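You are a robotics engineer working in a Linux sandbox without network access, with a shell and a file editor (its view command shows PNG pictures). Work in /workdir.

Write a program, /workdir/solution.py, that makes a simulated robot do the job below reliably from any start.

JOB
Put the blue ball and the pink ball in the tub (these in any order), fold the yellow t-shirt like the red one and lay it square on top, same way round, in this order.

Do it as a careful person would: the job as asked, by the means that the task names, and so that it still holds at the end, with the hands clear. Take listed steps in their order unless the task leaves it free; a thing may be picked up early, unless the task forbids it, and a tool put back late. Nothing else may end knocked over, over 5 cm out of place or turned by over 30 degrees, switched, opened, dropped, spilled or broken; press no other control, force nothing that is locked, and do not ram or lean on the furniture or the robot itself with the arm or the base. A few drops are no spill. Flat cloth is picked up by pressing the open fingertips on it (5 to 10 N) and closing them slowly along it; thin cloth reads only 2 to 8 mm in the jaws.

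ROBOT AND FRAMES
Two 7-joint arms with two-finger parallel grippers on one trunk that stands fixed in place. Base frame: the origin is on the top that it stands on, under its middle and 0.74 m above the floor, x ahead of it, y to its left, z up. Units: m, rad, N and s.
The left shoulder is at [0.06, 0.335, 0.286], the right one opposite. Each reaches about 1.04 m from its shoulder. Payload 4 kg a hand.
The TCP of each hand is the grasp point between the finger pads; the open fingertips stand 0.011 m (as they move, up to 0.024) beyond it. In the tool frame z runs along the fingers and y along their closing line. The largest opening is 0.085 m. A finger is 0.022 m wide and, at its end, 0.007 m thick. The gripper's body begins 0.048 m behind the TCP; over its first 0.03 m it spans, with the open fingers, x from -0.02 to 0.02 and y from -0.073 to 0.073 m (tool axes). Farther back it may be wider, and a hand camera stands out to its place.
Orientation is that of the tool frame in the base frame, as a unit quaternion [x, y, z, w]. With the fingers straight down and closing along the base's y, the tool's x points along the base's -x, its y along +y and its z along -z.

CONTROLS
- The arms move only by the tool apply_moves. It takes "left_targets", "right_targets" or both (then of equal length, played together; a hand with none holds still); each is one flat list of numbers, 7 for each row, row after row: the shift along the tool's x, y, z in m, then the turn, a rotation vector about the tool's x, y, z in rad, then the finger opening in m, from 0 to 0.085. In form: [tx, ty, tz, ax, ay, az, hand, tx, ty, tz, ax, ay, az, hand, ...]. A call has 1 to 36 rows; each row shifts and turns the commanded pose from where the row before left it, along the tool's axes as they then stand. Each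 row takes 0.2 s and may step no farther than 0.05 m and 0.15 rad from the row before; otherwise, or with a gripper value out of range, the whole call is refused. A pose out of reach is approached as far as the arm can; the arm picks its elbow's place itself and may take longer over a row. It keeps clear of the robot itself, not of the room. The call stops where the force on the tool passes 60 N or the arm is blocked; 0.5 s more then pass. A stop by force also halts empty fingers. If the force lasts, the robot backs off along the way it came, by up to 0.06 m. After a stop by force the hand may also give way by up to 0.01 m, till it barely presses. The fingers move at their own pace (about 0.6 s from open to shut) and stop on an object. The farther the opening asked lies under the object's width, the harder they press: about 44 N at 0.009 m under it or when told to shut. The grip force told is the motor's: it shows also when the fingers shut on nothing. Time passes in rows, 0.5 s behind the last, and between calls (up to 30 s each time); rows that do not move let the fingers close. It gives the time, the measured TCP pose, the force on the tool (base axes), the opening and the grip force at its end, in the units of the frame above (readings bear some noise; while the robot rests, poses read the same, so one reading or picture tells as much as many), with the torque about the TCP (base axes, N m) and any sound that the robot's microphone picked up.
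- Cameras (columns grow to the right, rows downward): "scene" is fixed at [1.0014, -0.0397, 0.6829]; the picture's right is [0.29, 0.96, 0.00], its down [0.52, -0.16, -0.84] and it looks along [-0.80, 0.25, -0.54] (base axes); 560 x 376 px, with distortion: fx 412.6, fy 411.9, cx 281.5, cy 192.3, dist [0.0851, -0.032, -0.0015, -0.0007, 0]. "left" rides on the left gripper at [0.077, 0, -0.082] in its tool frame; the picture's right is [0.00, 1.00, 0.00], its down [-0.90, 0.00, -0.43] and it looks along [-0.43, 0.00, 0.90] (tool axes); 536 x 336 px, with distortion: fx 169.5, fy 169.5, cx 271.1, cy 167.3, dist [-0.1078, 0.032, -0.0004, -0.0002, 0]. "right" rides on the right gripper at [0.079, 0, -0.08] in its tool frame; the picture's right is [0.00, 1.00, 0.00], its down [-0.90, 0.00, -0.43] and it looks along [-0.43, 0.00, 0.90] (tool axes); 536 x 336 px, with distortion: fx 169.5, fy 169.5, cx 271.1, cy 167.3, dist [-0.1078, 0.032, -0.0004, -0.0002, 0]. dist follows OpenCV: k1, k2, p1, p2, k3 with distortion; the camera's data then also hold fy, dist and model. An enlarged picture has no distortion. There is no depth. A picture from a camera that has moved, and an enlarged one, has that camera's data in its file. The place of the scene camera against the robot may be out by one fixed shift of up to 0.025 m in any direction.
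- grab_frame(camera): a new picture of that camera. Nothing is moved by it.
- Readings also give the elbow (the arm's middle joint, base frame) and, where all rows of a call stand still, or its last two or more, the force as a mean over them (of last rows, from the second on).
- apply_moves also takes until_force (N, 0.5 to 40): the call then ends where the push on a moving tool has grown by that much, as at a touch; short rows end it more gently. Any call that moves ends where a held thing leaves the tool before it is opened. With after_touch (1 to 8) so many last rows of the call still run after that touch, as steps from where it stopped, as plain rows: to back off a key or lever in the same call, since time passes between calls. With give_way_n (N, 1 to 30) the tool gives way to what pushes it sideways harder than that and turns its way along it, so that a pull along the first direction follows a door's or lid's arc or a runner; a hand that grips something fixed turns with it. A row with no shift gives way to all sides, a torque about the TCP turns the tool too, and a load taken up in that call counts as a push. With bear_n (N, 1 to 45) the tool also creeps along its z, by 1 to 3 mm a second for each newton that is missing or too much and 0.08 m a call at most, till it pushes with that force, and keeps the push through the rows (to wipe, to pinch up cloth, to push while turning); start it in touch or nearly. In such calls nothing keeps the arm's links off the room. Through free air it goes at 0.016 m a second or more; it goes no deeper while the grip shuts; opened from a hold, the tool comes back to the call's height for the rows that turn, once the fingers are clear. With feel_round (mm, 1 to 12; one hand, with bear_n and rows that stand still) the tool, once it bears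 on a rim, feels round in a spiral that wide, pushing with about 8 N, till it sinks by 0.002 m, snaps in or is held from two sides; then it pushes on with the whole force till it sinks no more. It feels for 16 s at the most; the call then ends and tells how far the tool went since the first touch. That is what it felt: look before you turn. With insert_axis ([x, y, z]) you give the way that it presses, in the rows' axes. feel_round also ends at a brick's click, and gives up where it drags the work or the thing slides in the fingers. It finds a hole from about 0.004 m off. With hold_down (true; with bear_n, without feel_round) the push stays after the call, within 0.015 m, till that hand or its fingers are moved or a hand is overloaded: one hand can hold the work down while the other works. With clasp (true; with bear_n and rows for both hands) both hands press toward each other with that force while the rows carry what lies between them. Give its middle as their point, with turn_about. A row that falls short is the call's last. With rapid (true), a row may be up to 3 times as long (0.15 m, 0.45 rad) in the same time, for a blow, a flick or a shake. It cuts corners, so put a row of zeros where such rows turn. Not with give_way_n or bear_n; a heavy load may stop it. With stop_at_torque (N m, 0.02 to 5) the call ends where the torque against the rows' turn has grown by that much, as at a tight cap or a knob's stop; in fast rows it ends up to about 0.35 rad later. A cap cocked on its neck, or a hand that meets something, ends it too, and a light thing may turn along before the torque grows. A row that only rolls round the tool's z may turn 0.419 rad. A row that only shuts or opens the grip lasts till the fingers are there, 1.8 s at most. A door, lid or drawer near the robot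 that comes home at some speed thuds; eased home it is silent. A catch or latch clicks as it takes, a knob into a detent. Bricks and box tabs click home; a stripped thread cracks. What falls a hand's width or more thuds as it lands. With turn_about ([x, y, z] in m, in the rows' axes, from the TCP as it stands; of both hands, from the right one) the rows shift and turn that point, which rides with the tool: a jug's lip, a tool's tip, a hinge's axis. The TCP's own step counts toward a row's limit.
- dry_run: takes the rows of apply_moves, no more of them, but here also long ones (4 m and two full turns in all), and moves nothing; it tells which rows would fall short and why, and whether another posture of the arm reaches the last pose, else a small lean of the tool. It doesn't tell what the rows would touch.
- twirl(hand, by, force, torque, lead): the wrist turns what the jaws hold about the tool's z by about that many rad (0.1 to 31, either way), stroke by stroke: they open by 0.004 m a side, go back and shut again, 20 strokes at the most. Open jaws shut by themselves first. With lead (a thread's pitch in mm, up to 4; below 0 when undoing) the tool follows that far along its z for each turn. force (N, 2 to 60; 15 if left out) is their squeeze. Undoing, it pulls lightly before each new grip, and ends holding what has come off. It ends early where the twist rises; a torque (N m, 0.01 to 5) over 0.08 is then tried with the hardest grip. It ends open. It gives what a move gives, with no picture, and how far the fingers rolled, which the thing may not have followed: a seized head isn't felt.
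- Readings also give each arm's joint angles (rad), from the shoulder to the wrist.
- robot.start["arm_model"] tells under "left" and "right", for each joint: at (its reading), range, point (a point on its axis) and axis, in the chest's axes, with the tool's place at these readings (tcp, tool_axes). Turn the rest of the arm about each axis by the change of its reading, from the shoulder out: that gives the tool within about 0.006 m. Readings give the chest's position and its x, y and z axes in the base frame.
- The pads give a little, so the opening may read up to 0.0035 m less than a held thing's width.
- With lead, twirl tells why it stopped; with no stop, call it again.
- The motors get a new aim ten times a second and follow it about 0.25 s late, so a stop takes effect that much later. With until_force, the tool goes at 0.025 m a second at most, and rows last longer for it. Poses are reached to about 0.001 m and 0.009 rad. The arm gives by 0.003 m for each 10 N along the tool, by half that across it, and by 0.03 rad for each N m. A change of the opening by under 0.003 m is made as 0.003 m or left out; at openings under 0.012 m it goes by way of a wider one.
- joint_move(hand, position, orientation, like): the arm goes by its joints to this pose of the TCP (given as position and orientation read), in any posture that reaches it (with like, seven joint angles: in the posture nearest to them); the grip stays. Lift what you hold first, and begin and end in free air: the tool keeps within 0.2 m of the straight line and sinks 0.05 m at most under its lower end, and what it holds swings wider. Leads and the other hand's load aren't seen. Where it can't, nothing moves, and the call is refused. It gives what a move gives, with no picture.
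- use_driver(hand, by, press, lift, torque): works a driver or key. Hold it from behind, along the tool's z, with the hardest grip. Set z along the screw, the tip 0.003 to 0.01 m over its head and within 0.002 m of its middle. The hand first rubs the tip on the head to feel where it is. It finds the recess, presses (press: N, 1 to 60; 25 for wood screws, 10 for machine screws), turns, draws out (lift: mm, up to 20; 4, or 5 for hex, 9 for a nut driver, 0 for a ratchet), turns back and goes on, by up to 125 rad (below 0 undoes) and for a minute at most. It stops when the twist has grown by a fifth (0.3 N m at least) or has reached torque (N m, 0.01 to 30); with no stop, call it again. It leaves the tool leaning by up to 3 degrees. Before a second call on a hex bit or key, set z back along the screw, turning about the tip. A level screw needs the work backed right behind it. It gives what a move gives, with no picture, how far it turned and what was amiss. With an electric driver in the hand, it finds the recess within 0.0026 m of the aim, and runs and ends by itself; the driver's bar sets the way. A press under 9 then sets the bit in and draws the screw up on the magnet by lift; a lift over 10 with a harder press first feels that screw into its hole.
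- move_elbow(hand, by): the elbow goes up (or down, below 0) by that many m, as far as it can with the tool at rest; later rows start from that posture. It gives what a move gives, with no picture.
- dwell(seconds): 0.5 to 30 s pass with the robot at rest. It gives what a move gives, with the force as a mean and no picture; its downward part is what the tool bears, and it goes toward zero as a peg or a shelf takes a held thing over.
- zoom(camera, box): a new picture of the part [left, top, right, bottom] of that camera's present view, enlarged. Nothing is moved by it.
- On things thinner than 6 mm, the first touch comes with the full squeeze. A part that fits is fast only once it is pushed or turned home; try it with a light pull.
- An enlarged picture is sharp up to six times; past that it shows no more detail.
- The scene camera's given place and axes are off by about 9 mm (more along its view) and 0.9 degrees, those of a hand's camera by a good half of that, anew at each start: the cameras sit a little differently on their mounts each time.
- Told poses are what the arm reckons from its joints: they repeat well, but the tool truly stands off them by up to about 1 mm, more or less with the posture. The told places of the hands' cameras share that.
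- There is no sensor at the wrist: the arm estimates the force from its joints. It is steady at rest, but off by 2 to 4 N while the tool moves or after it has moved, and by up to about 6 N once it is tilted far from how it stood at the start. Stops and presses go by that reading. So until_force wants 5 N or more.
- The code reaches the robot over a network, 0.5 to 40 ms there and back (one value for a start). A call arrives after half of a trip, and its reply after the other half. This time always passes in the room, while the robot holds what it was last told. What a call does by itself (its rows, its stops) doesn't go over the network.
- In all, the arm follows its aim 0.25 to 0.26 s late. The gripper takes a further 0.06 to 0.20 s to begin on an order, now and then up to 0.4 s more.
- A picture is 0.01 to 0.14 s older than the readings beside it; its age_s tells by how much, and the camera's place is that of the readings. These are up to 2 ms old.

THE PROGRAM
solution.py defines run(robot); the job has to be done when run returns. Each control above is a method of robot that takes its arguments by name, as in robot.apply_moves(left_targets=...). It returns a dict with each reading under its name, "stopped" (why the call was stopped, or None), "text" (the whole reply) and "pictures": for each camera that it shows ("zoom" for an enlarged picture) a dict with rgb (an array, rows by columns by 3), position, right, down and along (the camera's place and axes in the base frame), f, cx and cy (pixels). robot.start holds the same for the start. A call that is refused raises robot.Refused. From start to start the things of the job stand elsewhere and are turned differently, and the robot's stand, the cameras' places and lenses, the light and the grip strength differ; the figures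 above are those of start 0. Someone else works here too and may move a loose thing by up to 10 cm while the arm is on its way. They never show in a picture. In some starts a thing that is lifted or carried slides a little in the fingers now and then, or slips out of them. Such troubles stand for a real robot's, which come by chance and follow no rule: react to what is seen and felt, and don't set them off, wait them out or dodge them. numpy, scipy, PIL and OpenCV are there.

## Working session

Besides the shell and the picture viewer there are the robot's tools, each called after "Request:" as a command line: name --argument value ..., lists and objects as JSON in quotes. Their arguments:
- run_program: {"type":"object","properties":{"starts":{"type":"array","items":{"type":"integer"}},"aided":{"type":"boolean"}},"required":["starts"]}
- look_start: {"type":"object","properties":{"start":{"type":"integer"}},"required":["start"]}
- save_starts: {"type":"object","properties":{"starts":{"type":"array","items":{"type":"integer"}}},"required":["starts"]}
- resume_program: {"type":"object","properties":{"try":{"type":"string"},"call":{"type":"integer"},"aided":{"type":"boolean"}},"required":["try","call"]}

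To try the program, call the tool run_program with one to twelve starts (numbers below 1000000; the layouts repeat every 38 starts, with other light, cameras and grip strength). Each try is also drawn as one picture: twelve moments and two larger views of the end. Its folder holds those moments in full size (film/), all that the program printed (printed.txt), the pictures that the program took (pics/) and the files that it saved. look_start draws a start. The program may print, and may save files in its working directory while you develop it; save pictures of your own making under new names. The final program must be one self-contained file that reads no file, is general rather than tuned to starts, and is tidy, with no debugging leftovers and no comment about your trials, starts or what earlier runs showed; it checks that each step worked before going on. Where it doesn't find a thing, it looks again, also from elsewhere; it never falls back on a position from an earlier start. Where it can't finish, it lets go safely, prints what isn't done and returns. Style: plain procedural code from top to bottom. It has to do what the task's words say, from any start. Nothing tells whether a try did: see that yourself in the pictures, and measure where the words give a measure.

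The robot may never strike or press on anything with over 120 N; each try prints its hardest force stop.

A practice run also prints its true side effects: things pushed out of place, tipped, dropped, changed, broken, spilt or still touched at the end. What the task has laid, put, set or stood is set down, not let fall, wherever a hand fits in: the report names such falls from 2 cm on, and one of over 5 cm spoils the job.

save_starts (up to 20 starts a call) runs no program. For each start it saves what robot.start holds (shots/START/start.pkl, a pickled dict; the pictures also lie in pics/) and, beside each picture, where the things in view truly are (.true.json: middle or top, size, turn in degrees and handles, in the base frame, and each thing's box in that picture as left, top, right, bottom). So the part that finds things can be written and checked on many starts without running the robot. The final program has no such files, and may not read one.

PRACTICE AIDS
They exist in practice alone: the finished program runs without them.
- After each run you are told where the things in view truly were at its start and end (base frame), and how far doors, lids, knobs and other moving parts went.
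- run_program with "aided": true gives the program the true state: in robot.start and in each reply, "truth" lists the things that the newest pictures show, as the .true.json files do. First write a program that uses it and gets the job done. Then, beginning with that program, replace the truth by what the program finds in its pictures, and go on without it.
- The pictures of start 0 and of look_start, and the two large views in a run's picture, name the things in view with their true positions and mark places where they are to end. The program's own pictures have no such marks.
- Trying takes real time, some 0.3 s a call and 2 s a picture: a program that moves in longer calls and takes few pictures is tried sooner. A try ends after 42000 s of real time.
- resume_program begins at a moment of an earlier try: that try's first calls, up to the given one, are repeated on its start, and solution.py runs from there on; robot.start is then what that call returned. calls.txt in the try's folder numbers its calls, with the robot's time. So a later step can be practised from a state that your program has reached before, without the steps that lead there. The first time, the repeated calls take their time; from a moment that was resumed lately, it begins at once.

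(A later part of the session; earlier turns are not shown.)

```bash
cd /workdir/dev && cat main.py devlib.py sm.sh sp.py states.py zs.py pack.py fake.py; ls /workdir/runs | tail -20; nproc; df -h /workdir
```

```text
# ---------------------------------------------------------------- the job

def lay_on_pile(slack):
    """Fold the strip on to the pile at its station and square it up. Tells whether it lies neatly."""
    pile, g = S['pile'], gauge(see_shirt())
    if not is_strip(g, slack + 0.008) or not stage('page', fold_onto_pile(g, pile)):
        return False
    p = gauge_packet(pile)
    for least in (0.006, 0.01):
        if p is None or abs(p['tips'][:, 0] + 0.114).max() > 0.045 or size(packet_shift(p)) < (least if is_neat(p) else 0.004):
            break
        stage('square', square_up(p, pile))
        let_go()
        p = gauge_packet(pile)
    return is_neat(p)


def fold_shirt():
    """Spread the shirt, tuck its sides under and fold it on to the pile. What turns out badly is done again."""
    for attempt in range(GOES):
        shirt, slack = spread_shirt(), 0.001 * attempt
        if not stage('spread', shirt is not None):
            return False
        g = fold_sides(shirt)
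        if stage('strip', is_strip(g, slack)) and stage('room', make_room(g)):
            if not stage('bring', bring_pile()):
                return False
            if stage('neat', lay_on_pile(slack)):
                return True
            let_go()
            if attempt < GOES - 1:
                clear_pile(S['pile'])
        let_go()
    return False


def run(robot):
    begin(robot)
    undone = {'the balls are not both in the tub': True, 'the yellow t-shirt does not lie neatly folded on the pile': True}
    balls, shirt = undone
    undone[balls] = not stage('balls', put_balls_in_tub())
    S['edge'] = find_edge(S['wide']) or find(lambda _: find_edge(S['wide']), SWEEP[1]); stage('edge', S['edge'])
    if not undone[balls] and S['edge']:
        undone[shirt] = not fold_shirt()
        let_go()
    if 'home' in S:
        undone['the pile and the tub are not both back in their places'] = not stage('back', put_pile_back())
        view(S['home'], 0.26); report(); side(S['home']) #DEV
        undone[balls] = not put_balls_in_tub()
    move(**{hand: raised(hand, 0.25) for hand in HANDS})
    for what in filter(undone.get, undone):
        print('Not done:', what)

import time, pickle, os
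def log(*a):
    with open('log.txt', 'a') as f: print(*a, file=f)

def note(part):
    r = S['reply']; n = len(next(iter(part.values())))
    full = {h: part.get(h, np.tile(S[h], (n, 1))) for h in HANDS}
    st = strain(full)
    log(f"[t={r['time']:.1f} n={n-1} real {time.time()-S.get('t0', time.time()):.0f}s strain {st.max():.3f}@{np.unravel_index(st.argmax(), st.shape)[1]}]", r['stopped'] or '')
    S['t0'] = time.time()
    for h, P in part.items():
        m = measured(h, P[-1, 3])
        log(f"     {h[0].upper()} {np.round(P[-1,:3],3).tolist()} yaw {P[-1,3]:.0f} lean {np.round(P[-1,4:6]).tolist()} err {np.round((m-P[-1,:6])[:3]*1000).tolist()} w={r[h+'_grip_width']} F={r[h+'_wrist_force']} q7={np.degrees(r[h+'_joint angles'][6])*(1 if h=='right' else -1):.0f} elb {np.round(r[h+'_elbow']-arm(h,P[-1:])[0][0,8],2).tolist()} j {np.round(r[h+'_joint angles'][:3],1).tolist()}")
    extra = [l for l in r['text'].split('\n') if not l.startswith(('time', 'left_', 'right_', 'chest', 'left joints', 'right joints'))]
    if extra: log('   ', extra)

def variant(n, tag):
    for k in range(999):
        try:
            os.makedirs(f'/workdir/dev/lock/{tag}_{k}'); print('VARIANT', k % n); log('VARIANT', k % n); return k % n
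        except FileExistsError: pass

def truth(name, r=None):
    return [t for t in (r or S['robot'].start)['truth'] if t['name'] == name and 'centre' in t][0]

def shirt(r=None):
    try: t = truth('yellow t-shirt', r or S['seen'])
    except (IndexError, KeyError): log('SHIRT not seen'); return
    log('SHIRT', t['centre'], t['own_corners'], 'neck', t['neck'], 'open', t['lies_open'], 'top', t['top_z'])
    return t

def overview(c, r=0.27, h='right', z=0.45, yaw=None):
    c = np.array([c[0], c[1], 0.0]); s = 1 if h == 'right' else -1
    move(**{h: viewpoint(c + [0, -0.05 * s, z], c, 90 * s if yaw is None else yaw)})
    p = photo(h); shirt()
    return enlarged(h, p, [c + [r, r, 0], c - [r, r, 0]])

def pair(c, z, ang, d):
    """left and right poses of a two-hand hold; ang is the heading from right to left"""
    return np.r_[np.array(c) + unit(ang) * d / 2, z], np.r_[np.array(c) - unit(ang) * d / 2, z]


def top(c, h='right', z=0.0, r=(0.2, 0.3), yaw=0):
    move(**{h: [pose(z=max(S[h][2], z + 0.1)), viewpoint([c[0] + 0.05, c[1], 0.42], [c[0] - 0.06, c[1], z], yaw)]})
    p = photo(h); shirt()
    return enlarged(h, p, [[c[0] + r[0], c[1] + r[1], z], [c[0] - r[0], c[1] - r[1], z]])


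def pile_truth():
    for t in S['seen'].get('truth', []):
        if t['name'] == 'folded red t-shirt': S['red'] = t; log('RED', t['centre'], t['yaw'])
        if t['name'] == 'folded green t-shirt': log('GREEN', t['centre'], t['yaw'])

def report():
    pile_truth(); t = shirt()
    if t and 'red' in S:
        r = S['red']; o = np.array(r['centre'][:2]); a = r['yaw'] - 90
        f = lambda p: np.round(np.r_[in_frame(np.array(p[:2]), o, a), p[2]] * 1000).astype(int).tolist()
        log('REL box', [f(c)[:2] for c in t['corners']], 'top', t['top_z'])
        log('REL centre', f(t['centre']), 'corners', [f(c) for c in t['own_corners']], 'neck', f(t['neck']))

def side(c):
    enlarged('scene', photo('scene'), [[c[0] + d, c[1] + e, z] for d in (-0.12, 0.12) for e in (-0.15, 0.15) for z in (0, 0.1)])
def stage(name, ok=None):
    log('STAGE', name, ok, round(S['reply']['time'])); print(name, ok, round(S['reply']['time']), end='; ')
    return ok
#!/bin/bash
# short summary of runs
for d in $(for p in "$@"; do ls -d /workdir/runs/${p}*; done); do echo "== $(basename $d)"; grep -E "^(STAGE|PILE|RED|GREEN|HEM|PACK|VARIANT)|stopped|REFUSED|^\[t.*\] \S" $d/log.txt | sed -E 's/, 0\.0(42|6|31|1)\]/]/; s/STAGE //' | cut -c1-130 | tr '\n' ';' | sed 's/, /,/g'; echo; done
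"""sp.py RUN [nth spread]: compact list of the true shirt states while spreading (cm)"""
import sys,re,glob,numpy as np
for d in sorted(glob.glob('/workdir/runs/%s'%sys.argv[1].replace('_','_start'))):
    t=open(d+'/log.txt').read(); parts=t.split('STAGE spread')[:-1] or [t]
    for n in (map(int,sys.argv[2:]) if sys.argv[2:] else range(len(parts))):
        if n>=len(parts): continue
        print('==',d[14:],n,end='')
        for l in parts[n].split('STAGE')[-1].split('\n'):
            if l.startswith('SHIRT ['):
                c=np.array(eval(re.search(r'(\[\[.*\]\])',l)[1])); k=eval(re.search(r'neck (\[.*?\])',l)[1]); f=lambda p:'%d,%d'%(round(p[0]*100),round(p[1]*100))+('v' if p[2]<-0.01 else '')
                print('\nH',f(c[0]),f(c[1]),'S',f(c[2]),f(c[3]),'N',f(k),'o',l.split('open ')[1].split()[0][1:],end=' ')
            elif l.startswith('HEM'): print('hem',l.split()[1],end=' ')
            elif l.startswith('GAUGE'): print('P',end=' ')
            elif l.startswith('ACT'): print(l[4:],end=' ')
            elif 'stopped in' in l and l[0]=='[': print('!'+l.split('):')[-1][:22],end=' ')
            elif 'SHORT' in l: print('short',end=' ')
        print()
"""states.py RUNPREFIX [from] [to] [cols] [res]: top views of the shirt looks (hand camera zooms of the table's middle), with true corners"""
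import sys,glob,re,os; sys.path.insert(0,'/workdir/dev')
from top import *
def looks(d):
    fs=sorted(glob.glob(d+'/pics/*zoom.png')); out=[]
    for f in fs:
        j=json.load(open(f[:-4]+'.json'))
        if abs(j['position'][1])<0.19 and j['position'][2]<0.6: out.append(f)
    return out
if __name__=='__main__':
    a=sys.argv[1:]+[None]*5; ims=[];L=[]; box=(0.0,0.52,-0.36,0.3); r=float(a[4] or 0.0016)
    for d in sorted(glob.glob('/workdir/runs/%s*'%a[0])):
        t=open(d+'/log.txt').read() if os.path.exists(d+'/log.txt') else ''; C=[eval(m) for m in re.findall(r'SHIRT \[.*?\] (\[\[.*?\]\])',t)]; fs=looks(d); C=C+[None]*(len(fs)-len(C))
        for f,c4 in list(zip(fs,C))[int(a[1] or 0):int(a[2] or 99)]:
            im=grid(topview(loadpic(f),*box,r,0.006),*box,r)
            for n,c in zip('12BA',c4 or []): cv2.putText(im,n,(int((c[1]-box[2])/r)-5,int((c[0]-box[0])/r)+5),0,0.5,(0,0,255),2)
            ims.append(im); L.append(d.split('start')[1]+' '+os.path.basename(f)[:3]+' '+''.join(re.findall(r'VARIANT (\d)',t)))
    montage(ims,'/workdir/view/a.png',int(a[3] or 4),1,L)
import sys,glob,re,os; sys.path.insert(0,'/workdir/dev')
from states import *
ims=[];L=[]
for a in sys.argv[2:]:
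    run,rng=a.split(':'); lo,hi=map(int,rng.split('-')); d=glob.glob('/workdir/runs/%s'%run.replace('_','_start'))[0]
    for f in sorted(glob.glob(d+'/pics/*zoom.png')):
        if lo<=int(os.path.basename(f)[:3])<=hi:
            im=cv2.imread(f); s=min(260/im.shape[0],400/im.shape[1]); im=cv2.resize(im,None,fx=s,fy=s,interpolation=cv2.INTER_AREA)
            o=np.zeros((260,400,3),np.uint8); o[:im.shape[0],:im.shape[1]]=im[:260,:400]; ims.append(o); L.append(run+' '+os.path.basename(f)[:3])
montage(ims,'/workdir/view/a.png',int(sys.argv[1]),1,L)
"""top views of the last pile looks in the true frame of the red shirt, and a look from the scene camera"""
import sys,glob,re,os; sys.path.insert(0,'/workdir/dev')
from top import *
def packview(f, c, yaw, z, r=0.0008, R=0.16):
    pic=loadpic(f); a=np.arange(-R,R,r); U,V=np.meshgrid(a,a,indexing='ij'); e1=unit(yaw-90); e2=unit(yaw)
    P=np.dstack([c[0]+U*e1[0]+V*e2[0], c[1]+U*e1[1]+V*e2[1], np.full_like(U,z)])
    uv=project(pic,P).astype(np.float32); im=cv2.remap(pic['rgb'],uv[...,0],uv[...,1],cv2.INTER_LINEAR)[...,::-1].copy()
    y=(im[...,0]<0.47*im[...,1])&(im[...,1]>0.6*im[...,2])&(im[...,2]>60); y=cv2.morphologyEx(y.astype(np.uint8),cv2.MORPH_OPEN,np.ones((3,3)))>0
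    if y.any(): print('  seen extents along',np.round([U[y].min(),U[y].max()],3),'across',np.round([V[y].min(),V[y].max()],3))
    px=lambda u,v:(int((v+R)/r),int((u+R)/r))
    cv2.rectangle(im,px(-0.1145,-0.0945),px(0.1145,0.0945),(255,0,0),1)
    cv2.rectangle(im,px(-0.1395,-0.1195),px(0.1395,0.1195),(0,0,255),1)
    return im
if __name__=='__main__':
    ims=[]; L=[]
    for d in sorted(sum((glob.glob('/workdir/runs/%s*'%p) for p in sys.argv[1].split(',')),[])):
        t=open(d+'/log.txt').read(); R=re.findall(r'RED (\[.*?\]) ([-\d.]+)\n(?:GREEN.*\n)?SHIRT.*\n(REL.*\nREL.*)',t)
        zs=sorted(glob.glob(d+'/pics/*zoom.png')); hand=lambda f: json.load(open(f[:-4]+'.json'))['position'][0]<0.8
        for f,(c,y,rel) in zip([f for f in zs if hand(f)][-len(R):],R):
            print(d[14:],c,y,rel.replace('\n',' ')); ims.append(packview(f,eval(c),float(y),0.058)); L.append(d[14:])
        if zs and not hand(zs[-1]):
            im=cv2.imread(zs[-1]); s=400/min(im.shape[:2]); im=cv2.resize(im,None,fx=s,fy=s); y,x=(np.array(im.shape[:2])-400)//2; ims.append(im[y:y+400,x:x+400]); L.append('')
    montage(ims,'/workdir/view/a.png',int((sys.argv+[4])[2]),1,L)
"""a perfect kinematic robot with the least-norm arm, printing the planner's log"""
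import sys, pickle, os, numpy as np, re
sys.path.insert(0, '/workdir'); sys.path.insert(0, '/workdir/dev')
import solution as m
from solution import *
class Fake:
    class Refused(Exception): pass
    def __init__(s, k=25):
        s.start = pickle.load(open(f'/workdir/shots/{k}/start.pkl', 'rb')); s.r = dict(s.start); s.r['text'] = 'time'; s.r['stopped'] = None
    def apply_moves(s, **kw):
        s.r = dict(s.r)
        for h in HANDS:
            if h + '_targets' not in kw: continue
            rows = np.reshape(kw[h + '_targets'], (-1, 7)); p = np.array(s.r[h + '_position']); R = Rot.from_quat(s.r[h + '_orientation'])
            assert len(rows) <= 36
            for w in rows:
                assert size(w[:3]) <= 0.05 and size(w[3:6]) <= 0.15, w
                p = p + R.apply(w[:3]); R = R * Rot.from_rotvec(w[3:6])
            s.r[h + '_position'] = p; s.r[h + '_orientation'] = R.as_quat(); s.r[h + '_grip_width'] = max(rows[-1, 6], 0.004)
        s.r['time'] += 0.2 * len(rows) + 0.5
        return s.r
    def grab_frame(s, camera): return s.start
    def zoom(s, camera, box): return {'pictures': {'zoom': s.start['pictures'][camera]}}
LOG = []
def setup(edge=0.47):
    LOG.clear(); m.log = lambda *a: LOG.append(' '.join(map(str, a)))
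    m.rows_with_elbow_up = lambda h, p: len(p) - 1
    S.clear(); begin(Fake()); S['edge'] = edge
    move(left=aside('left'), right=aside('right')); LOG.clear()
def show():
    print(re.sub(r'\n     ', ' ', re.sub(r' err .*| real \d+s', '', '\n'.join(LOG)))); LOG.clear()
def worst():
    w = [(float(a), int(b)) for a, b in re.findall(r'strain ([\d.]+)@(\d+)', '\n'.join(LOG))]; LOG.clear(); return w
042_start2
042_start24
042_start29
042_start5
043_start29
044_start29
045_start29
046_start29
047_start5
048_start24
049_start24
050_start24
051_start24
052_start5
053_start0
053_start1
053_start3
053_start4
053_start6
053_start8
2
Filesystem      Size  Used Avail Use% Mounted on
/dev/vda        252G  1.7G   80G   3% /
```

```bash
cd /workdir/runs && for s in 0 1 3 4 6 8; do echo "== $s"; grep -E "^(GAUGE|STRIP|STAGE|SHIRT)" 053_start$s/log.txt | awk '/STAGE spread/{c++} {a[NR]=$0} END{for(i=1;i<=NR;i++) if(a[i]~/STAGE spread True/){for(j=i-2;j<=i+8;j++) print a[j]; print "--"}}' | cut -c1-230 | sed 's/, /,/g'; done; ls 053_start0; ls /workdir/shots | wc -l; ls /workdir/shots/25
```

```text
== 0
SHIRT [0.296,0.017,-0.005] [[0.436,0.208,-0.004],[0.12,0.22,0.007],[0.125,-0.09,0.007],[0.426,-0.057,-0.135]] neck [0.325,-0.176,0.002] open 0.81 top 0.035
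GAUGE [0.311 0.016] 94 neck -7 hem 207 211 211 211 208 211 214 | top 175 198 186 188 194 193 183 | near 164 164 164 164 164 165 | far 121 123 125 129 137 141 |
STAGE spread True 156
GAUGE [0.311 0.016] 94 neck -7 hem 207 211 211 211 208 211 214 | top 175 198 186 188 194 193 183 | near 164 164 164 164 164 165 | far 121 123 125 129 137 141 |
SHIRT [0.32,0.019,-0.001] [[0.408,0.224,0.001],[0.249,0.236,0.002],[0.33,-0.081,0.005],[0.439,-0.046,-0.122]] neck [0.319,-0.178,0.002] open 0.61 top 0.024
GAUGE [0.296 0.012] 98 neck -1 hem 220 222 226 231 233 234 0 | top 180 196 188 186 190 192 0 | near 78 77 77 78 76 74 | far 119 128 136 151 161 157 |
SHIRT [0.318,0.016,0.009] [[0.353,0.226,0.002],[0.263,0.236,0.002],[0.358,-0.073,0.004],[0.328,-0.087,0.006]] neck [0.338,-0.177,0.002] open 0.48 top 0.034
GAUGE [0.313 0.011] 99 neck -4 hem 228 229 229 234 234 236 0 | top 173 193 187 185 192 188 0 | near 72 73 73 73 73 68 | far 87 88 92 101 108 118 |
STRIP [-0.009,-0.01,-0.009,0.012,-0.01,-0.024,-0.033]
STAGE strip False 200
SHIRT [0.318,0.016,0.009] [[0.353,0.226,0.002],[0.263,0.236,0.002],[0.358,-0.073,0.004],[0.328,-0.087,0.006]] neck [0.338,-0.177,0.002] open 0.48 top 0.034
--
== 1
SHIRT [0.271,0.006,0.005] [[0.424,0.197,0.002],[0.117,0.216,0.006],[0.102,-0.068,0.001],[0.446,-0.081,0.001]] neck [0.266,-0.189,0.002] open 0.9 top 0.031
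GAUGE [ 0.275 -0.001] 87 neck -7 hem 218 219 217 217 218 216 215 | top 185 200 192 189 197 198 184 | near 163 163 165 164 164 162 | far 166 164 162 156 154 152 |
STAGE spread True 155
GAUGE [ 0.275 -0.001] 87 neck -7 hem 218 219 217 217 218 216 215 | top 185 200 192 189 197 198 184 | near 163 163 165 164 164 162 | far 166 164 162 156 154 152 |
SHIRT [0.289,0.003,0.006] [[0.405,0.219,0.002],[0.256,0.227,0.002],[0.25,-0.076,0.001],[0.443,-0.086,0.001]] neck [0.246,-0.19,0.011] open 0.68 top 0.028
GAUGE [ 0.257 -0.004] 89 neck 7 hem 233 235 236 238 235 235 0 | top 179 191 194 190 191 197 0 | near 77 74 73 74 73 76 | far 203 202 161 162 157 156 |
SHIRT [0.267,0.004,0.009] [[0.316,0.23,0.002],[0.261,0.23,0.002],[0.259,-0.073,0.001],[0.241,-0.101,0.005]] neck [0.24,-0.191,0.002] open 0.47 top 0.032
GAUGE [ 0.257 -0.006] 90 neck 12 hem 237 235 235 238 238 238 0 | top 159 189 195 187 188 200 0 | near 72 70 55 65 66 66 | far 88 90 93 97 104 110 |
STRIP [0.001,-0.0,-0.026,0.005,0.006,-0.03,-0.036]
STAGE strip False 197
SHIRT [0.267,0.004,0.009] [[0.316,0.23,0.002],[0.261,0.23,0.002],[0.259,-0.073,0.001],[0.241,-0.101,0.005]] neck [0.24,-0.191,0.002] open 0.47 top 0.032
--
SHIRT [0.266,0.0,0.005] [[0.435,0.207,0.002],[0.137,0.218,0.002],[0.101,-0.079,0.001],[0.446,-0.087,0.001]] neck [0.25,-0.194,0.002] open 0.91 top 0.026
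GAUGE [ 0.268 -0.008] 85 neck -3 hem 224 222 221 217 214 213 211 | top 181 198 187 187 194 198 187 | near 163 162 165 164 163 164 | far 165 166 163 158 155 156 |
STAGE spread True 435
GAUGE [ 0.268 -0.008] 85 neck -3 hem 224 222 221 217 214 213 211 | top 181 198 187 187 194 198 187 | near 163 162 165 164 163 164 | far 165 166 163 158 155 156 |
SHIRT [0.275,0.0,0.007] [[0.401,0.215,0.002],[0.229,0.225,0.009],[0.271,-0.095,0.001],[0.44,-0.084,0.001]] neck [0.233,-0.195,0.002] open 0.69 top 0.028
GAUGE [ 0.244 -0.008] 89 neck 5 hem 235 235 234 236 241 239 0 | top 181 195 194 188 191 197 0 | near 74 71 73 71 71 78 | far 204 217 164 163 158 158 |
SHIRT [0.256,-0.003,0.009] [[0.296,0.219,0.014],[0.245,0.22,0.002],[0.275,-0.096,0.001],[0.212,-0.102,0.005]] neck [0.246,-0.197,0.002] open 0.48 top 0.031
GAUGE [ 0.253 -0.011] 90 neck 5 hem 241 241 237 237 235 237 0 | top 171 197 191 187 191 199 0 | near 75 75 75 73 75 77 | far 87 87 89 93 97 97 |
STRIP [-0.005,-0.012,-0.026,-0.007,-0.003,-0.028,-0.037]
STAGE strip True 481
STAGE room True 496
--
== 3
SHIRT [0.299,0.015,0.006] [[0.434,0.227,0.002],[0.141,0.207,0.002],[0.131,-0.091,0.001],[0.473,-0.071,0.001]] neck [0.317,-0.17,0.002] open 0.84 top 0.029
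GAUGE [0.306 0.011] 95 neck -1 hem 199 202 205 206 210 211 214 | top 174 194 187 185 187 191 182 | near 165 164 165 164 165 164 | far 163 164 163 162 163 161 |
STAGE spread True 136
GAUGE [0.306 0.011] 95 neck -1 hem 199 202 205 206 210 211 214 | top 174 194 187 185 187 191 182 | near 165 164 165 164 165 164 | far 163 164 163 162 163 161 |
SHIRT [0.314,0.021,0.008] [[0.409,0.245,0.002],[0.22,0.241,0.009],[0.309,-0.088,0.001],[0.469,-0.064,0.002]] neck [0.303,-0.167,0.015] open 0.66 top 0.03
GAUGE [0.291 0.01 ] 97 neck 6 hem 223 229 230 228 226 244 237 | top 176 189 193 185 183 190 178 | near 86 83 82 83 82 89 | far 193 177 157 158 159 157 |
SHIRT [0.299,0.02,0.009] [[0.315,0.247,0.004],[0.249,0.245,0.003],[0.314,-0.085,0.002],[0.278,-0.101,0.005]] neck [0.311,-0.173,0.002] open 0.49 top 0.031
GAUGE [0.296 0.011] 97 neck 3 hem 234 236 234 244 248 244 0 | top 183 196 195 187 188 195 173 | near 85 83 78 78 79 81 | far 94 91 94 98 101 104 |
STRIP [-0.015,-0.024,-0.016,-0.005,-0.006,-0.029,-0.037]
STAGE strip True 180
STAGE room True 192
--
== 4
SHIRT [0.276,0.001,0.006] [[0.432,0.211,0.002],[0.13,0.211,0.009],[0.112,-0.084,0.002],[0.429,-0.085,0.001]] neck [0.272,-0.197,0.002] open 0.87 top 0.039
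GAUGE [0.277 0.005] 90 neck 4 hem 211 209 209 207 207 207 209 | top 179 193 193 189 191 197 181 | near 159 157 157 157 157 157 | far 155 155 155 155 155 153 |
STAGE spread True 159
GAUGE [0.277 0.005] 90 neck 4 hem 211 209 209 207 207 207 209 | top 179 193 193 189 191 197 181 | near 159 157 157 157 157 157 | far 155 155 155 155 155 153 |
SHIRT [0.287,0.003,0.007] [[0.406,0.23,0.002],[0.222,0.225,0.002],[0.275,-0.1,0.001],[0.427,-0.078,0.001]] neck [0.259,-0.196,0.002] open 0.7 top 0.035
GAUGE [0.262 0.003] 91 neck 7 hem 235 236 234 229 225 224 222 | top 177 190 190 185 189 194 146 | near 84 85 84 83 84 89 | far 186 185 150 149 146 143 |
SHIRT [0.268,0.003,0.008] [[0.28,0.232,0.002],[0.244,0.223,0.002],[0.287,-0.098,0.001],[0.257,-0.103,0.013]] neck [0.276,-0.195,0.002] open 0.49 top 0.029
GAUGE [0.271 0.005] 91 neck -4 hem 0 240 236 231 228 224 211 | top 159 194 188 187 194 196 90 | near 85 86 85 86 85 86 | far 86 82 79 80 79 78 |
STRIP [-0.002,-0.014,-0.032,-0.014,-0.011,-0.021,-0.035]
STAGE strip True 201
STAGE room True 213
--
== 6
SHIRT [0.283,0.008,0.005] [[0.431,0.209,0.01],[0.13,0.22,0.002],[0.115,-0.097,0.001],[0.447,-0.073,0.001]] neck [0.279,-0.185,0.002] open 0.9 top 0.028
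GAUGE [0.286 0.01 ] 87 neck -6 hem 216 216 214 211 209 209 207 | top 183 201 190 186 194 198 184 | near 164 163 163 165 164 165 | far 162 160 158 154 154 156 |
STAGE spread True 160
GAUGE [0.286 0.01 ] 87 neck -6 hem 216 216 214 211 209 209 207 | top 183 201 190 186 194 198 184 | near 164 163 163 165 164 165 | far 162 160 158 154 154 156 |
SHIRT [0.291,0.009,0.007] [[0.397,0.228,0.009],[0.243,0.223,0.006],[0.198,-0.092,0.001],[0.437,-0.066,0.001]] neck [0.262,-0.188,0.003] open 0.68 top 0.026
GAUGE [0.264 0.007] 92 neck 6 hem 232 233 236 235 234 230 0 | top 180 195 194 187 187 196 169 | near 81 75 74 74 73 77 | far 195 201 160 158 155 159 |
SHIRT [0.275,0.004,0.009] [[0.31,0.234,0.002],[0.256,0.218,0.003],[0.216,-0.104,0.001],[0.271,-0.097,0.009]] neck [0.281,-0.191,0.002] open 0.47 top 0.03
GAUGE [0.274 0.001] 95 neck 6 hem 240 239 237 235 233 239 0 | top 0 193 191 184 186 197 0 | near 75 72 58 72 73 73 | far 80 80 87 94 99 106 |
STRIP [-0.002,0.003,-0.023,0.001,-0.006,-0.028,-0.033]
STAGE strip False 202
SHIRT [0.275,0.004,0.009] [[0.31,0.234,0.002],[0.256,0.218,0.003],[0.216,-0.104,0.001],[0.271,-0.097,0.009]] neck [0.281,-0.191,0.002] open 0.47 top 0.03
--
SHIRT [0.279,0.019,0.008] [[0.414,0.205,0.002],[0.136,0.22,0.003],[0.19,-0.099,0.015],[0.447,-0.057,0.001]] neck [0.253,-0.158,0.002] open 0.74 top 0.04
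GAUGE [0.287 0.013] 88 neck 21 hem 217 216 213 214 211 211 208 | top 161 170 181 171 162 161 162 | near 139 133 134 132 135 153 | far 147 145 146 147 145 144 |
STAGE spread True 593
GAUGE [0.287 0.013] 88 neck 21 hem 217 216 213 214 211 211 208 | top 161 170 181 171 162 161 162 | near 139 133 134 132 135 153 | far 147 145 146 147 145 144 |
SHIRT [0.29,0.017,0.009] [[0.394,0.206,0.003],[0.275,0.228,0.004],[0.212,-0.072,0.001],[0.446,-0.054,0.001]] neck [0.239,-0.158,0.002] open 0.61 top 0.035
GAUGE [0.267 0.018] 86 neck 12 hem 229 227 221 223 220 217 0 | top 167 177 184 170 168 180 162 | near 92 74 73 67 76 80 | far 180 195 149 144 142 137 |
SHIRT [0.274,0.019,0.011] [[0.364,0.211,0.006],[0.301,0.229,0.002],[0.217,-0.076,0.001],[0.262,-0.075,0.02]] neck [0.256,-0.165,0.003] open 0.47 top 0.039
GAUGE [0.267 0.017] 83 neck -13 hem 241 232 232 233 227 226 0 | top 168 181 173 176 186 181 0 | near 76 74 76 75 75 76 | far 94 92 91 94 95 102 |
STRIP [-0.007,-0.017,-0.024,-0.002,-0.01,-0.021,-0.023]
STAGE strip True 634
STAGE room True 647
--
== 8
SHIRT [0.294,0.015,0.006] [[0.434,0.21,0.002],[0.15,0.21,0.005],[0.141,-0.078,0.001],[0.456,-0.055,0.001]] neck [0.298,-0.178,0.002] open 0.86 top 0.036
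GAUGE [0.299 0.009] 92 neck 6 hem 210 209 210 207 208 205 204 | top 180 197 196 192 193 204 185 | near 164 162 161 162 163 162 | far 156 157 157 157 158 157 |
STAGE spread True 170
GAUGE [0.299 0.009] 92 neck 6 hem 210 209 210 207 208 205 204 | top 180 197 196 192 193 204 185 | near 164 162 161 162 163 162 | far 156 157 157 157 158 157 |
SHIRT [0.3,0.016,0.008] [[0.413,0.215,0.002],[0.232,0.215,0.008],[0.274,-0.093,0.001],[0.455,-0.051,0.001]] neck [0.274,-0.177,0.002] open 0.69 top 0.032
GAUGE [0.279 0.006] 92 neck 10 hem 224 223 224 223 221 226 225 | top 178 191 195 186 187 196 183 | near 94 89 87 86 88 95 | far 190 192 153 151 150 150 |
SHIRT [0.282,0.015,0.009] [[0.324,0.226,0.011],[0.261,0.219,0.007],[0.278,-0.091,0.001],[0.286,-0.086,0.007]] neck [0.289,-0.178,0.002] open 0.49 top 0.031
GAUGE [0.286 0.004] 89 neck -7 hem 0 235 232 224 223 227 226 | top 179 197 188 186 193 193 170 | near 88 90 89 90 89 90 | far 86 83 82 83 84 85 |
STRIP [-0.01,-0.02,-0.028,-0.014,-0.005,-0.018,-0.036]
STAGE strip True 211
STAGE room True 225
--
calls.txt
film.png
log.txt
printed.txt
solution.py
38
pics
start.pkl
```

```bash
cd /workdir && python dev/sp.py 053_0; python dev/sp.py 053_1 0 1;  python dev/sp.py 053_3; python dev/sp.py 053_8; grep -h -o -E "^\[t.*\] \S.*" runs/*/log.txt | sed -E 's/^\[[^]]*\] //; s/[0-9.]+/N/g' | sort | uniq -c | sort -rn | cut -c1-220 | head -20
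```

```text
== 053_start0 0
H 33,-10 30,-8 S 19,-13 35,-6 N 31,-15 o .23 hem 1 
H 34,-2 30,9 S 17,1 40,-32 N 35,-15 o .39 hem 1 
H 20,3 15,20 S 35,10 15,-22 N 28,-14 o .48 hem 0.4 
H 36,-13 35,16 S 14,22 16,-21 N 26,0 o .58 hem 0.24 
H 44,21 12,22 S 12,-9 43,-6v N 32,-18 o .81 P 
== 053_start0 1
H 35,23 26,24 S 36,-7 33,-9 N 34,-18 o .48 P hem 1 
H 30,-20 35,-29 S 31,0 34,7 N 26,2 o .34 hem 1 
H 17,-9 11,-26 S 37,-8 15,22 N 25,15 o .53 hem 1 
H 24,-15 20,-16 S 14,16 33,-2 N 27,18 o .49 hem 0.49 
H 41,-32 30,-14 S 26,5 30,-3 N 20,-3 o .33 hem 1 
H 16,-22 23,-1 S 18,22 26,8 N 15,18 o .34 hem 0.41 
H 16,-13 19,10 S 38,16 32,-16 N 38,-2 o .51 hem 0.38 
H 39,-32 37,-12 S 35,8 20,-9 N 31,-2 o .39 hem 1 
H 15,-21 23,-5 S 21,21 31,-4 N 20,15 o .35 hem 0.19 
H 41,-13 21,-10 S 15,23 42,21 N 19,16 o .59 hem 0.31 
H 23,-16 40,-33 S 32,-8 26,-6 N 30,3 o .38 hem 1 
H 21,-12 16,-23 S 28,0 17,16 N 19,19 o .34 hem 0.31 
H 29,-22 16,-16 S 16,15 36,7 N 22,18 o .59 hem 0.23 
H 42,22 44,-5v S 17,-18 13,20 N 8,2 o .76 hem 0.23 
H 12,18 9,1 S 27,-18 43,18 N 43,-4v o .71 P hem 0.18 
H 11,20 10,0 S 28,-20 44,21 N 44,-2v o .77 P hem 0.24 
H 28,12 24,-8 S 38,-32 31,3 N 32,-21 o .36 hem 1 
H 15,24 20,6 S 14,-21 36,9 N 27,-15 o .46 hem 1 
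== 053_start1 0
H 30,-3 27,-2 S 18,-9 32,1 N 30,-8 o .22 hem 1 
H 36,-3 34,8 S 20,-3 42,-32 N 39,-15 o .37 hem 1 
H 21,4 13,22 S 39,9 15,-22 N 32,-15 o .58 hem 0.41 
H 39,-14 37,14 S 16,22 15,-22 N 23,-1 o .63 hem 0.19 
H 42,20 12,22 S 10,-7 45,-8 N 27,-19 o .9 P 
== 053_start1 1
H 32,23 26,23 S 26,-7 24,-10 N 24,-19 o .47 P hem 1 
H 30,-18 37,-28 S 34,-1 39,2 N 20,0 o .38 hem 1 
H 13,-3 13,-14 S 25,10 33,13 N 15,23 o .42 hem 0.17 
H 42,5 44,13 S 23,4 11,19 N 18,-3 o .49 hem 1 
H 39,-30 29,-17 S 22,0 38,1 N 24,0 o .32 hem 1 
H 20,-21 27,-13 S 21,20 24,11 N 15,19 o .45 hem 0.18 
H 45,0 46,13 S 13,20 13,-2 N 6,12 o .61 hem 1 
H 30,-7 27,-1 S 26,7 42,-32 N 33,-13 o .37 hem 1 
H 42,-17 40,13 S 14,23 15,-21 N 12,-1 o .7 hem 0.14 
H 44,21 14,22 S 10,-8 45,-9 N 25,-19 o .91 P 
== 053_start3 0
H 32,1 29,2 S 19,-2 34,4 N 31,-4 o .22 hem 1 
H 36,-8 34,4 S 21,2 43,-32 N 33,-17 o .42 hem 1 
H 40,-15 39,14 S 14,21 15,-22 N 21,-2 o .69 hem 0.23 
H 43,23 14,21 S 13,-9 47,-7 N 32,-17 o .84 P 
== 053_start8 0
H 36,-4 33,-4 S 25,-12 37,0 N 36,-9 o .22 hem 1 
H 36,-3 35,8 S 20,1 41,-32 N 35,-17 o .4 hem 1 
H 22,5 14,23 S 40,10 14,-21 N 32,-14 o .61 hem 0.34 
H 37,-14 39,14 S 16,23 14,-22 N 25,-1 o .6 hem 0.18 
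H 43,21 15,21 S 14,-8 46,-6 N 30,-18 o .86 P 
      8 stopped in row N (left hand): the held thing left the tool; the commanded pose is now the measured one
      4 stopped in row N (left hand): the arm was blocked (upper arm on something outside); the commanded pose is now the measured one
      2 stopped in row N (left hand): the force on the tool passed its limit at N N (the readings are from after the stop); the commanded pose is now the measured one
      2 stopped in row N (left hand): the arm was blocked (forearm on something outside); the commanded pose is now the measured one
      2 stopped in row N (left hand): the arm was blocked (arm near the other arm); the commanded pose is now the measured one
      2 right [N, -N, N] err=[-N, N, -N] w=N F=[-N, N, N] 
      1 stopped in row N (right hand): the force on the tool changed by as much as was asked; the commanded pose now lies on the row's line, as far along as the tool got
      1 stopped in row N (right hand): the arm was blocked (upper arm on something outside); the commanded pose is now the measured one
      1 stopped in row N (right hand): the arm was blocked (forearm on something outside); the commanded pose is now the measured one
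      1 stopped in row N (left hand): the force on the tool changed by as much as was asked; the commanded pose now lies on the row's line, as far along as the tool got
      1 stopped in row N (left hand): the arm was blocked; the commanded pose is now the measured one
      1 stopped in row N (left hand): the arm was blocked (hand on something outside); the commanded pose is now the measured one
      1 right [N, -N, N] err=[N, N, N] w=N F=[N, N, N] 
      1 right [N, -N, N] err=[N, N, N] w=N F=[-N, N, N] 
      1 right [N, -N, N] err=[N, -N, N] w=N F=[N, N, N] 
      1 left [N, N, N] err=[N, N, N] w=N F=[-N, -N, N] right [N, -N, N] err=[-N, N, -N] w=N F=[-N, N, -N] 
      1 left [N, N, N] err=[N, N, N] w=N F=[-N, -N, -N] right [N, -N, N] err=[N, N, -N] w=N F=[N, -N, N] 
      1 left [N, N, N] err=[N, N, N] w=N F=[-N, -N, -N] right [N, -N, N] err=[-N, N, -N] w=N F=[-N, -N, N] 
      1 left [N, N, N] err=[N, N, -N] w=N F=[N, N, N] right [N, -N, N] err=[N, N, N] w=N F=[-N, N, N] 
      1 left [N, N, N] err=[N, N, -N] w=N F=[-N, -N, -N] right [N, -N, N] err=[N, N, -N] w=N F=[-N, -N, N] 
```

View /workdir/runs/053_start8/film.png

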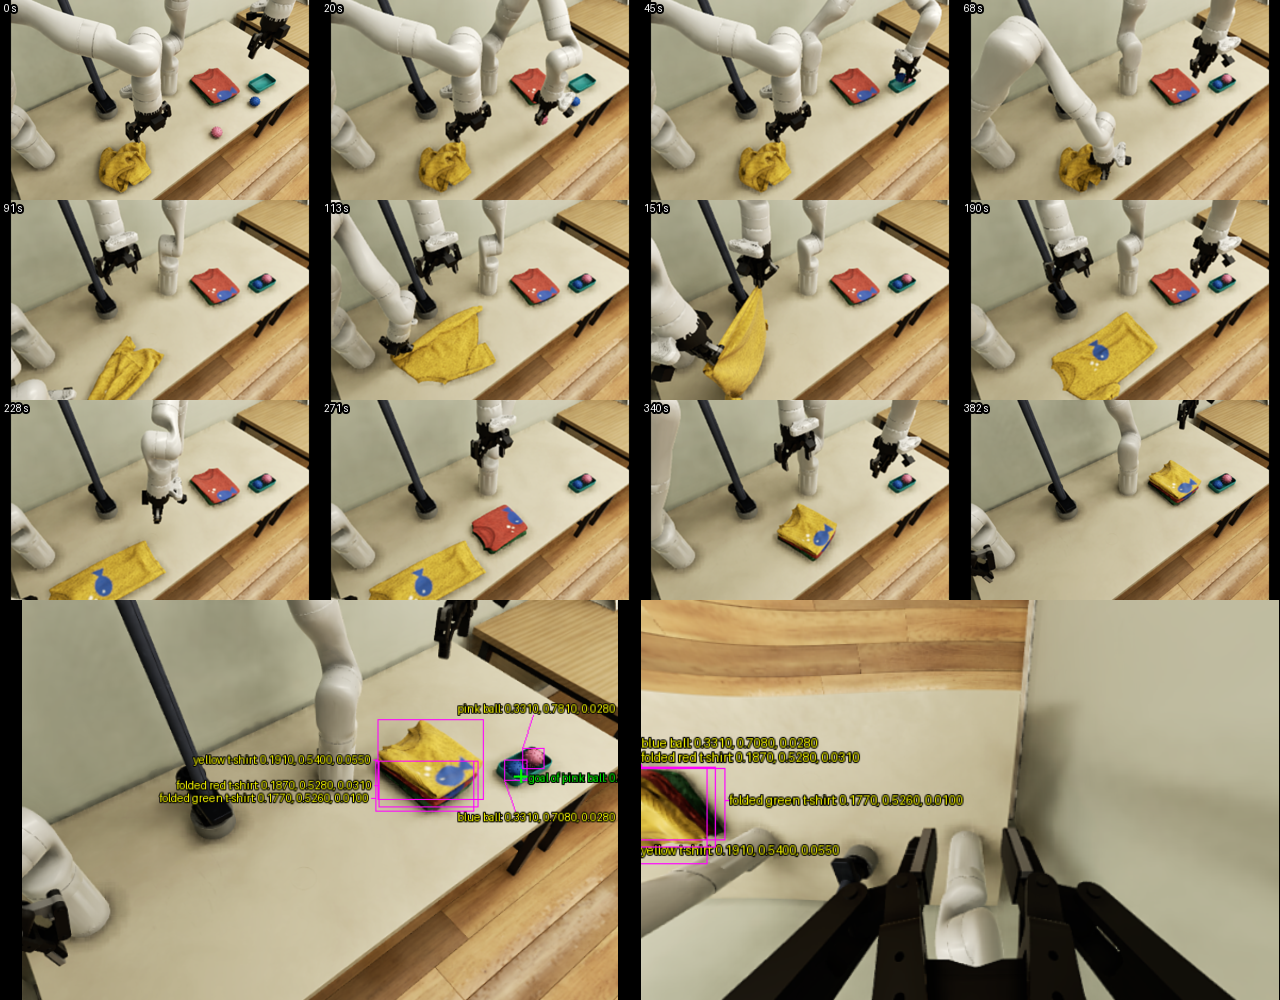

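```bash
cd /workdir/runs && ls -l --time-style=full-iso 053_start*/{solution.py,log.txt} | awk '{print $7,$9}' | cut -c1-8,19-; for s in 0 1 3 4 6 8; do grep -o "real [0-9]*s" 053_start$s/log.txt | awk -v s=$s '{t+=$2} END{print s,t/60,"min"}'; tail -1 053_start$s/calls.txt | cut -c1-80; done; which gcc g++ cc; python -c "import mujoco" 2>&1 | tail -1; grep -B3 -A3 "held thing left" 053_start*/log.txt | grep -E "held thing" | cut -c1-120; grep -n -E " (19[0-9]|20[0-5])\.[0-9]" 053_start0/calls.txt | cut -c1-100 | tail -8
```

```text
04:19:44 053_start0/log.txt
02:50:51 053_start0/solution.py
04:15:30 053_start1/log.txt
02:50:52 053_start1/solution.py
03:32:31 053_start3/log.txt
02:50:53 053_start3/solution.py
04:28:57 053_start4/log.txt
02:50:53 053_start4/solution.py
05:18:51 053_start6/log.txt
02:50:53 053_start6/solution.py
03:38:02 053_start8/log.txt
02:50:54 053_start8/solution.py
0 88.6833 min
233 614.6 s apply_moves
1 84.4167 min
298 736.1 s apply_moves
3 41.5 min
186 433.1 s apply_moves
4 97.9167 min
367 924.4 s apply_moves
6 147.867 min
509 1301.4 s apply_moves
8 47.1167 min
165 381.8 s apply_moves
053_start1/log.txt:[t=556.2 n=3 real 1s strain 0.000@0] stopped in row 3 (left hand): the held thing left the tool; the 
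053_start1/log.txt:    ['stopped in row 3 (left hand): the held thing left the tool; the commanded pose is now the measu
79:79 199.7 s apply_moves
80:80 199.8 s grab_frame
81:81 199.8 s zoom
82:82 201.2 s apply_moves
83:83 201.2 s grab_frame
84:84 201.2 s zoom
85:85 204.4 s apply_moves
86:86 205.5 s apply_moveswhich: no gcc in (/usr/local/sbin:/usr/local/bin:/usr/sbin:/usr/bin:/sbin:/bin)
which: no g++ in (/usr/local/sbin:/usr/local/bin:/usr/sbin:/usr/bin:/sbin:/bin)
which: no cc in (/usr/local/sbin:/usr/local/bin:/usr/sbin:/usr/bin:/sbin:/bin)
```

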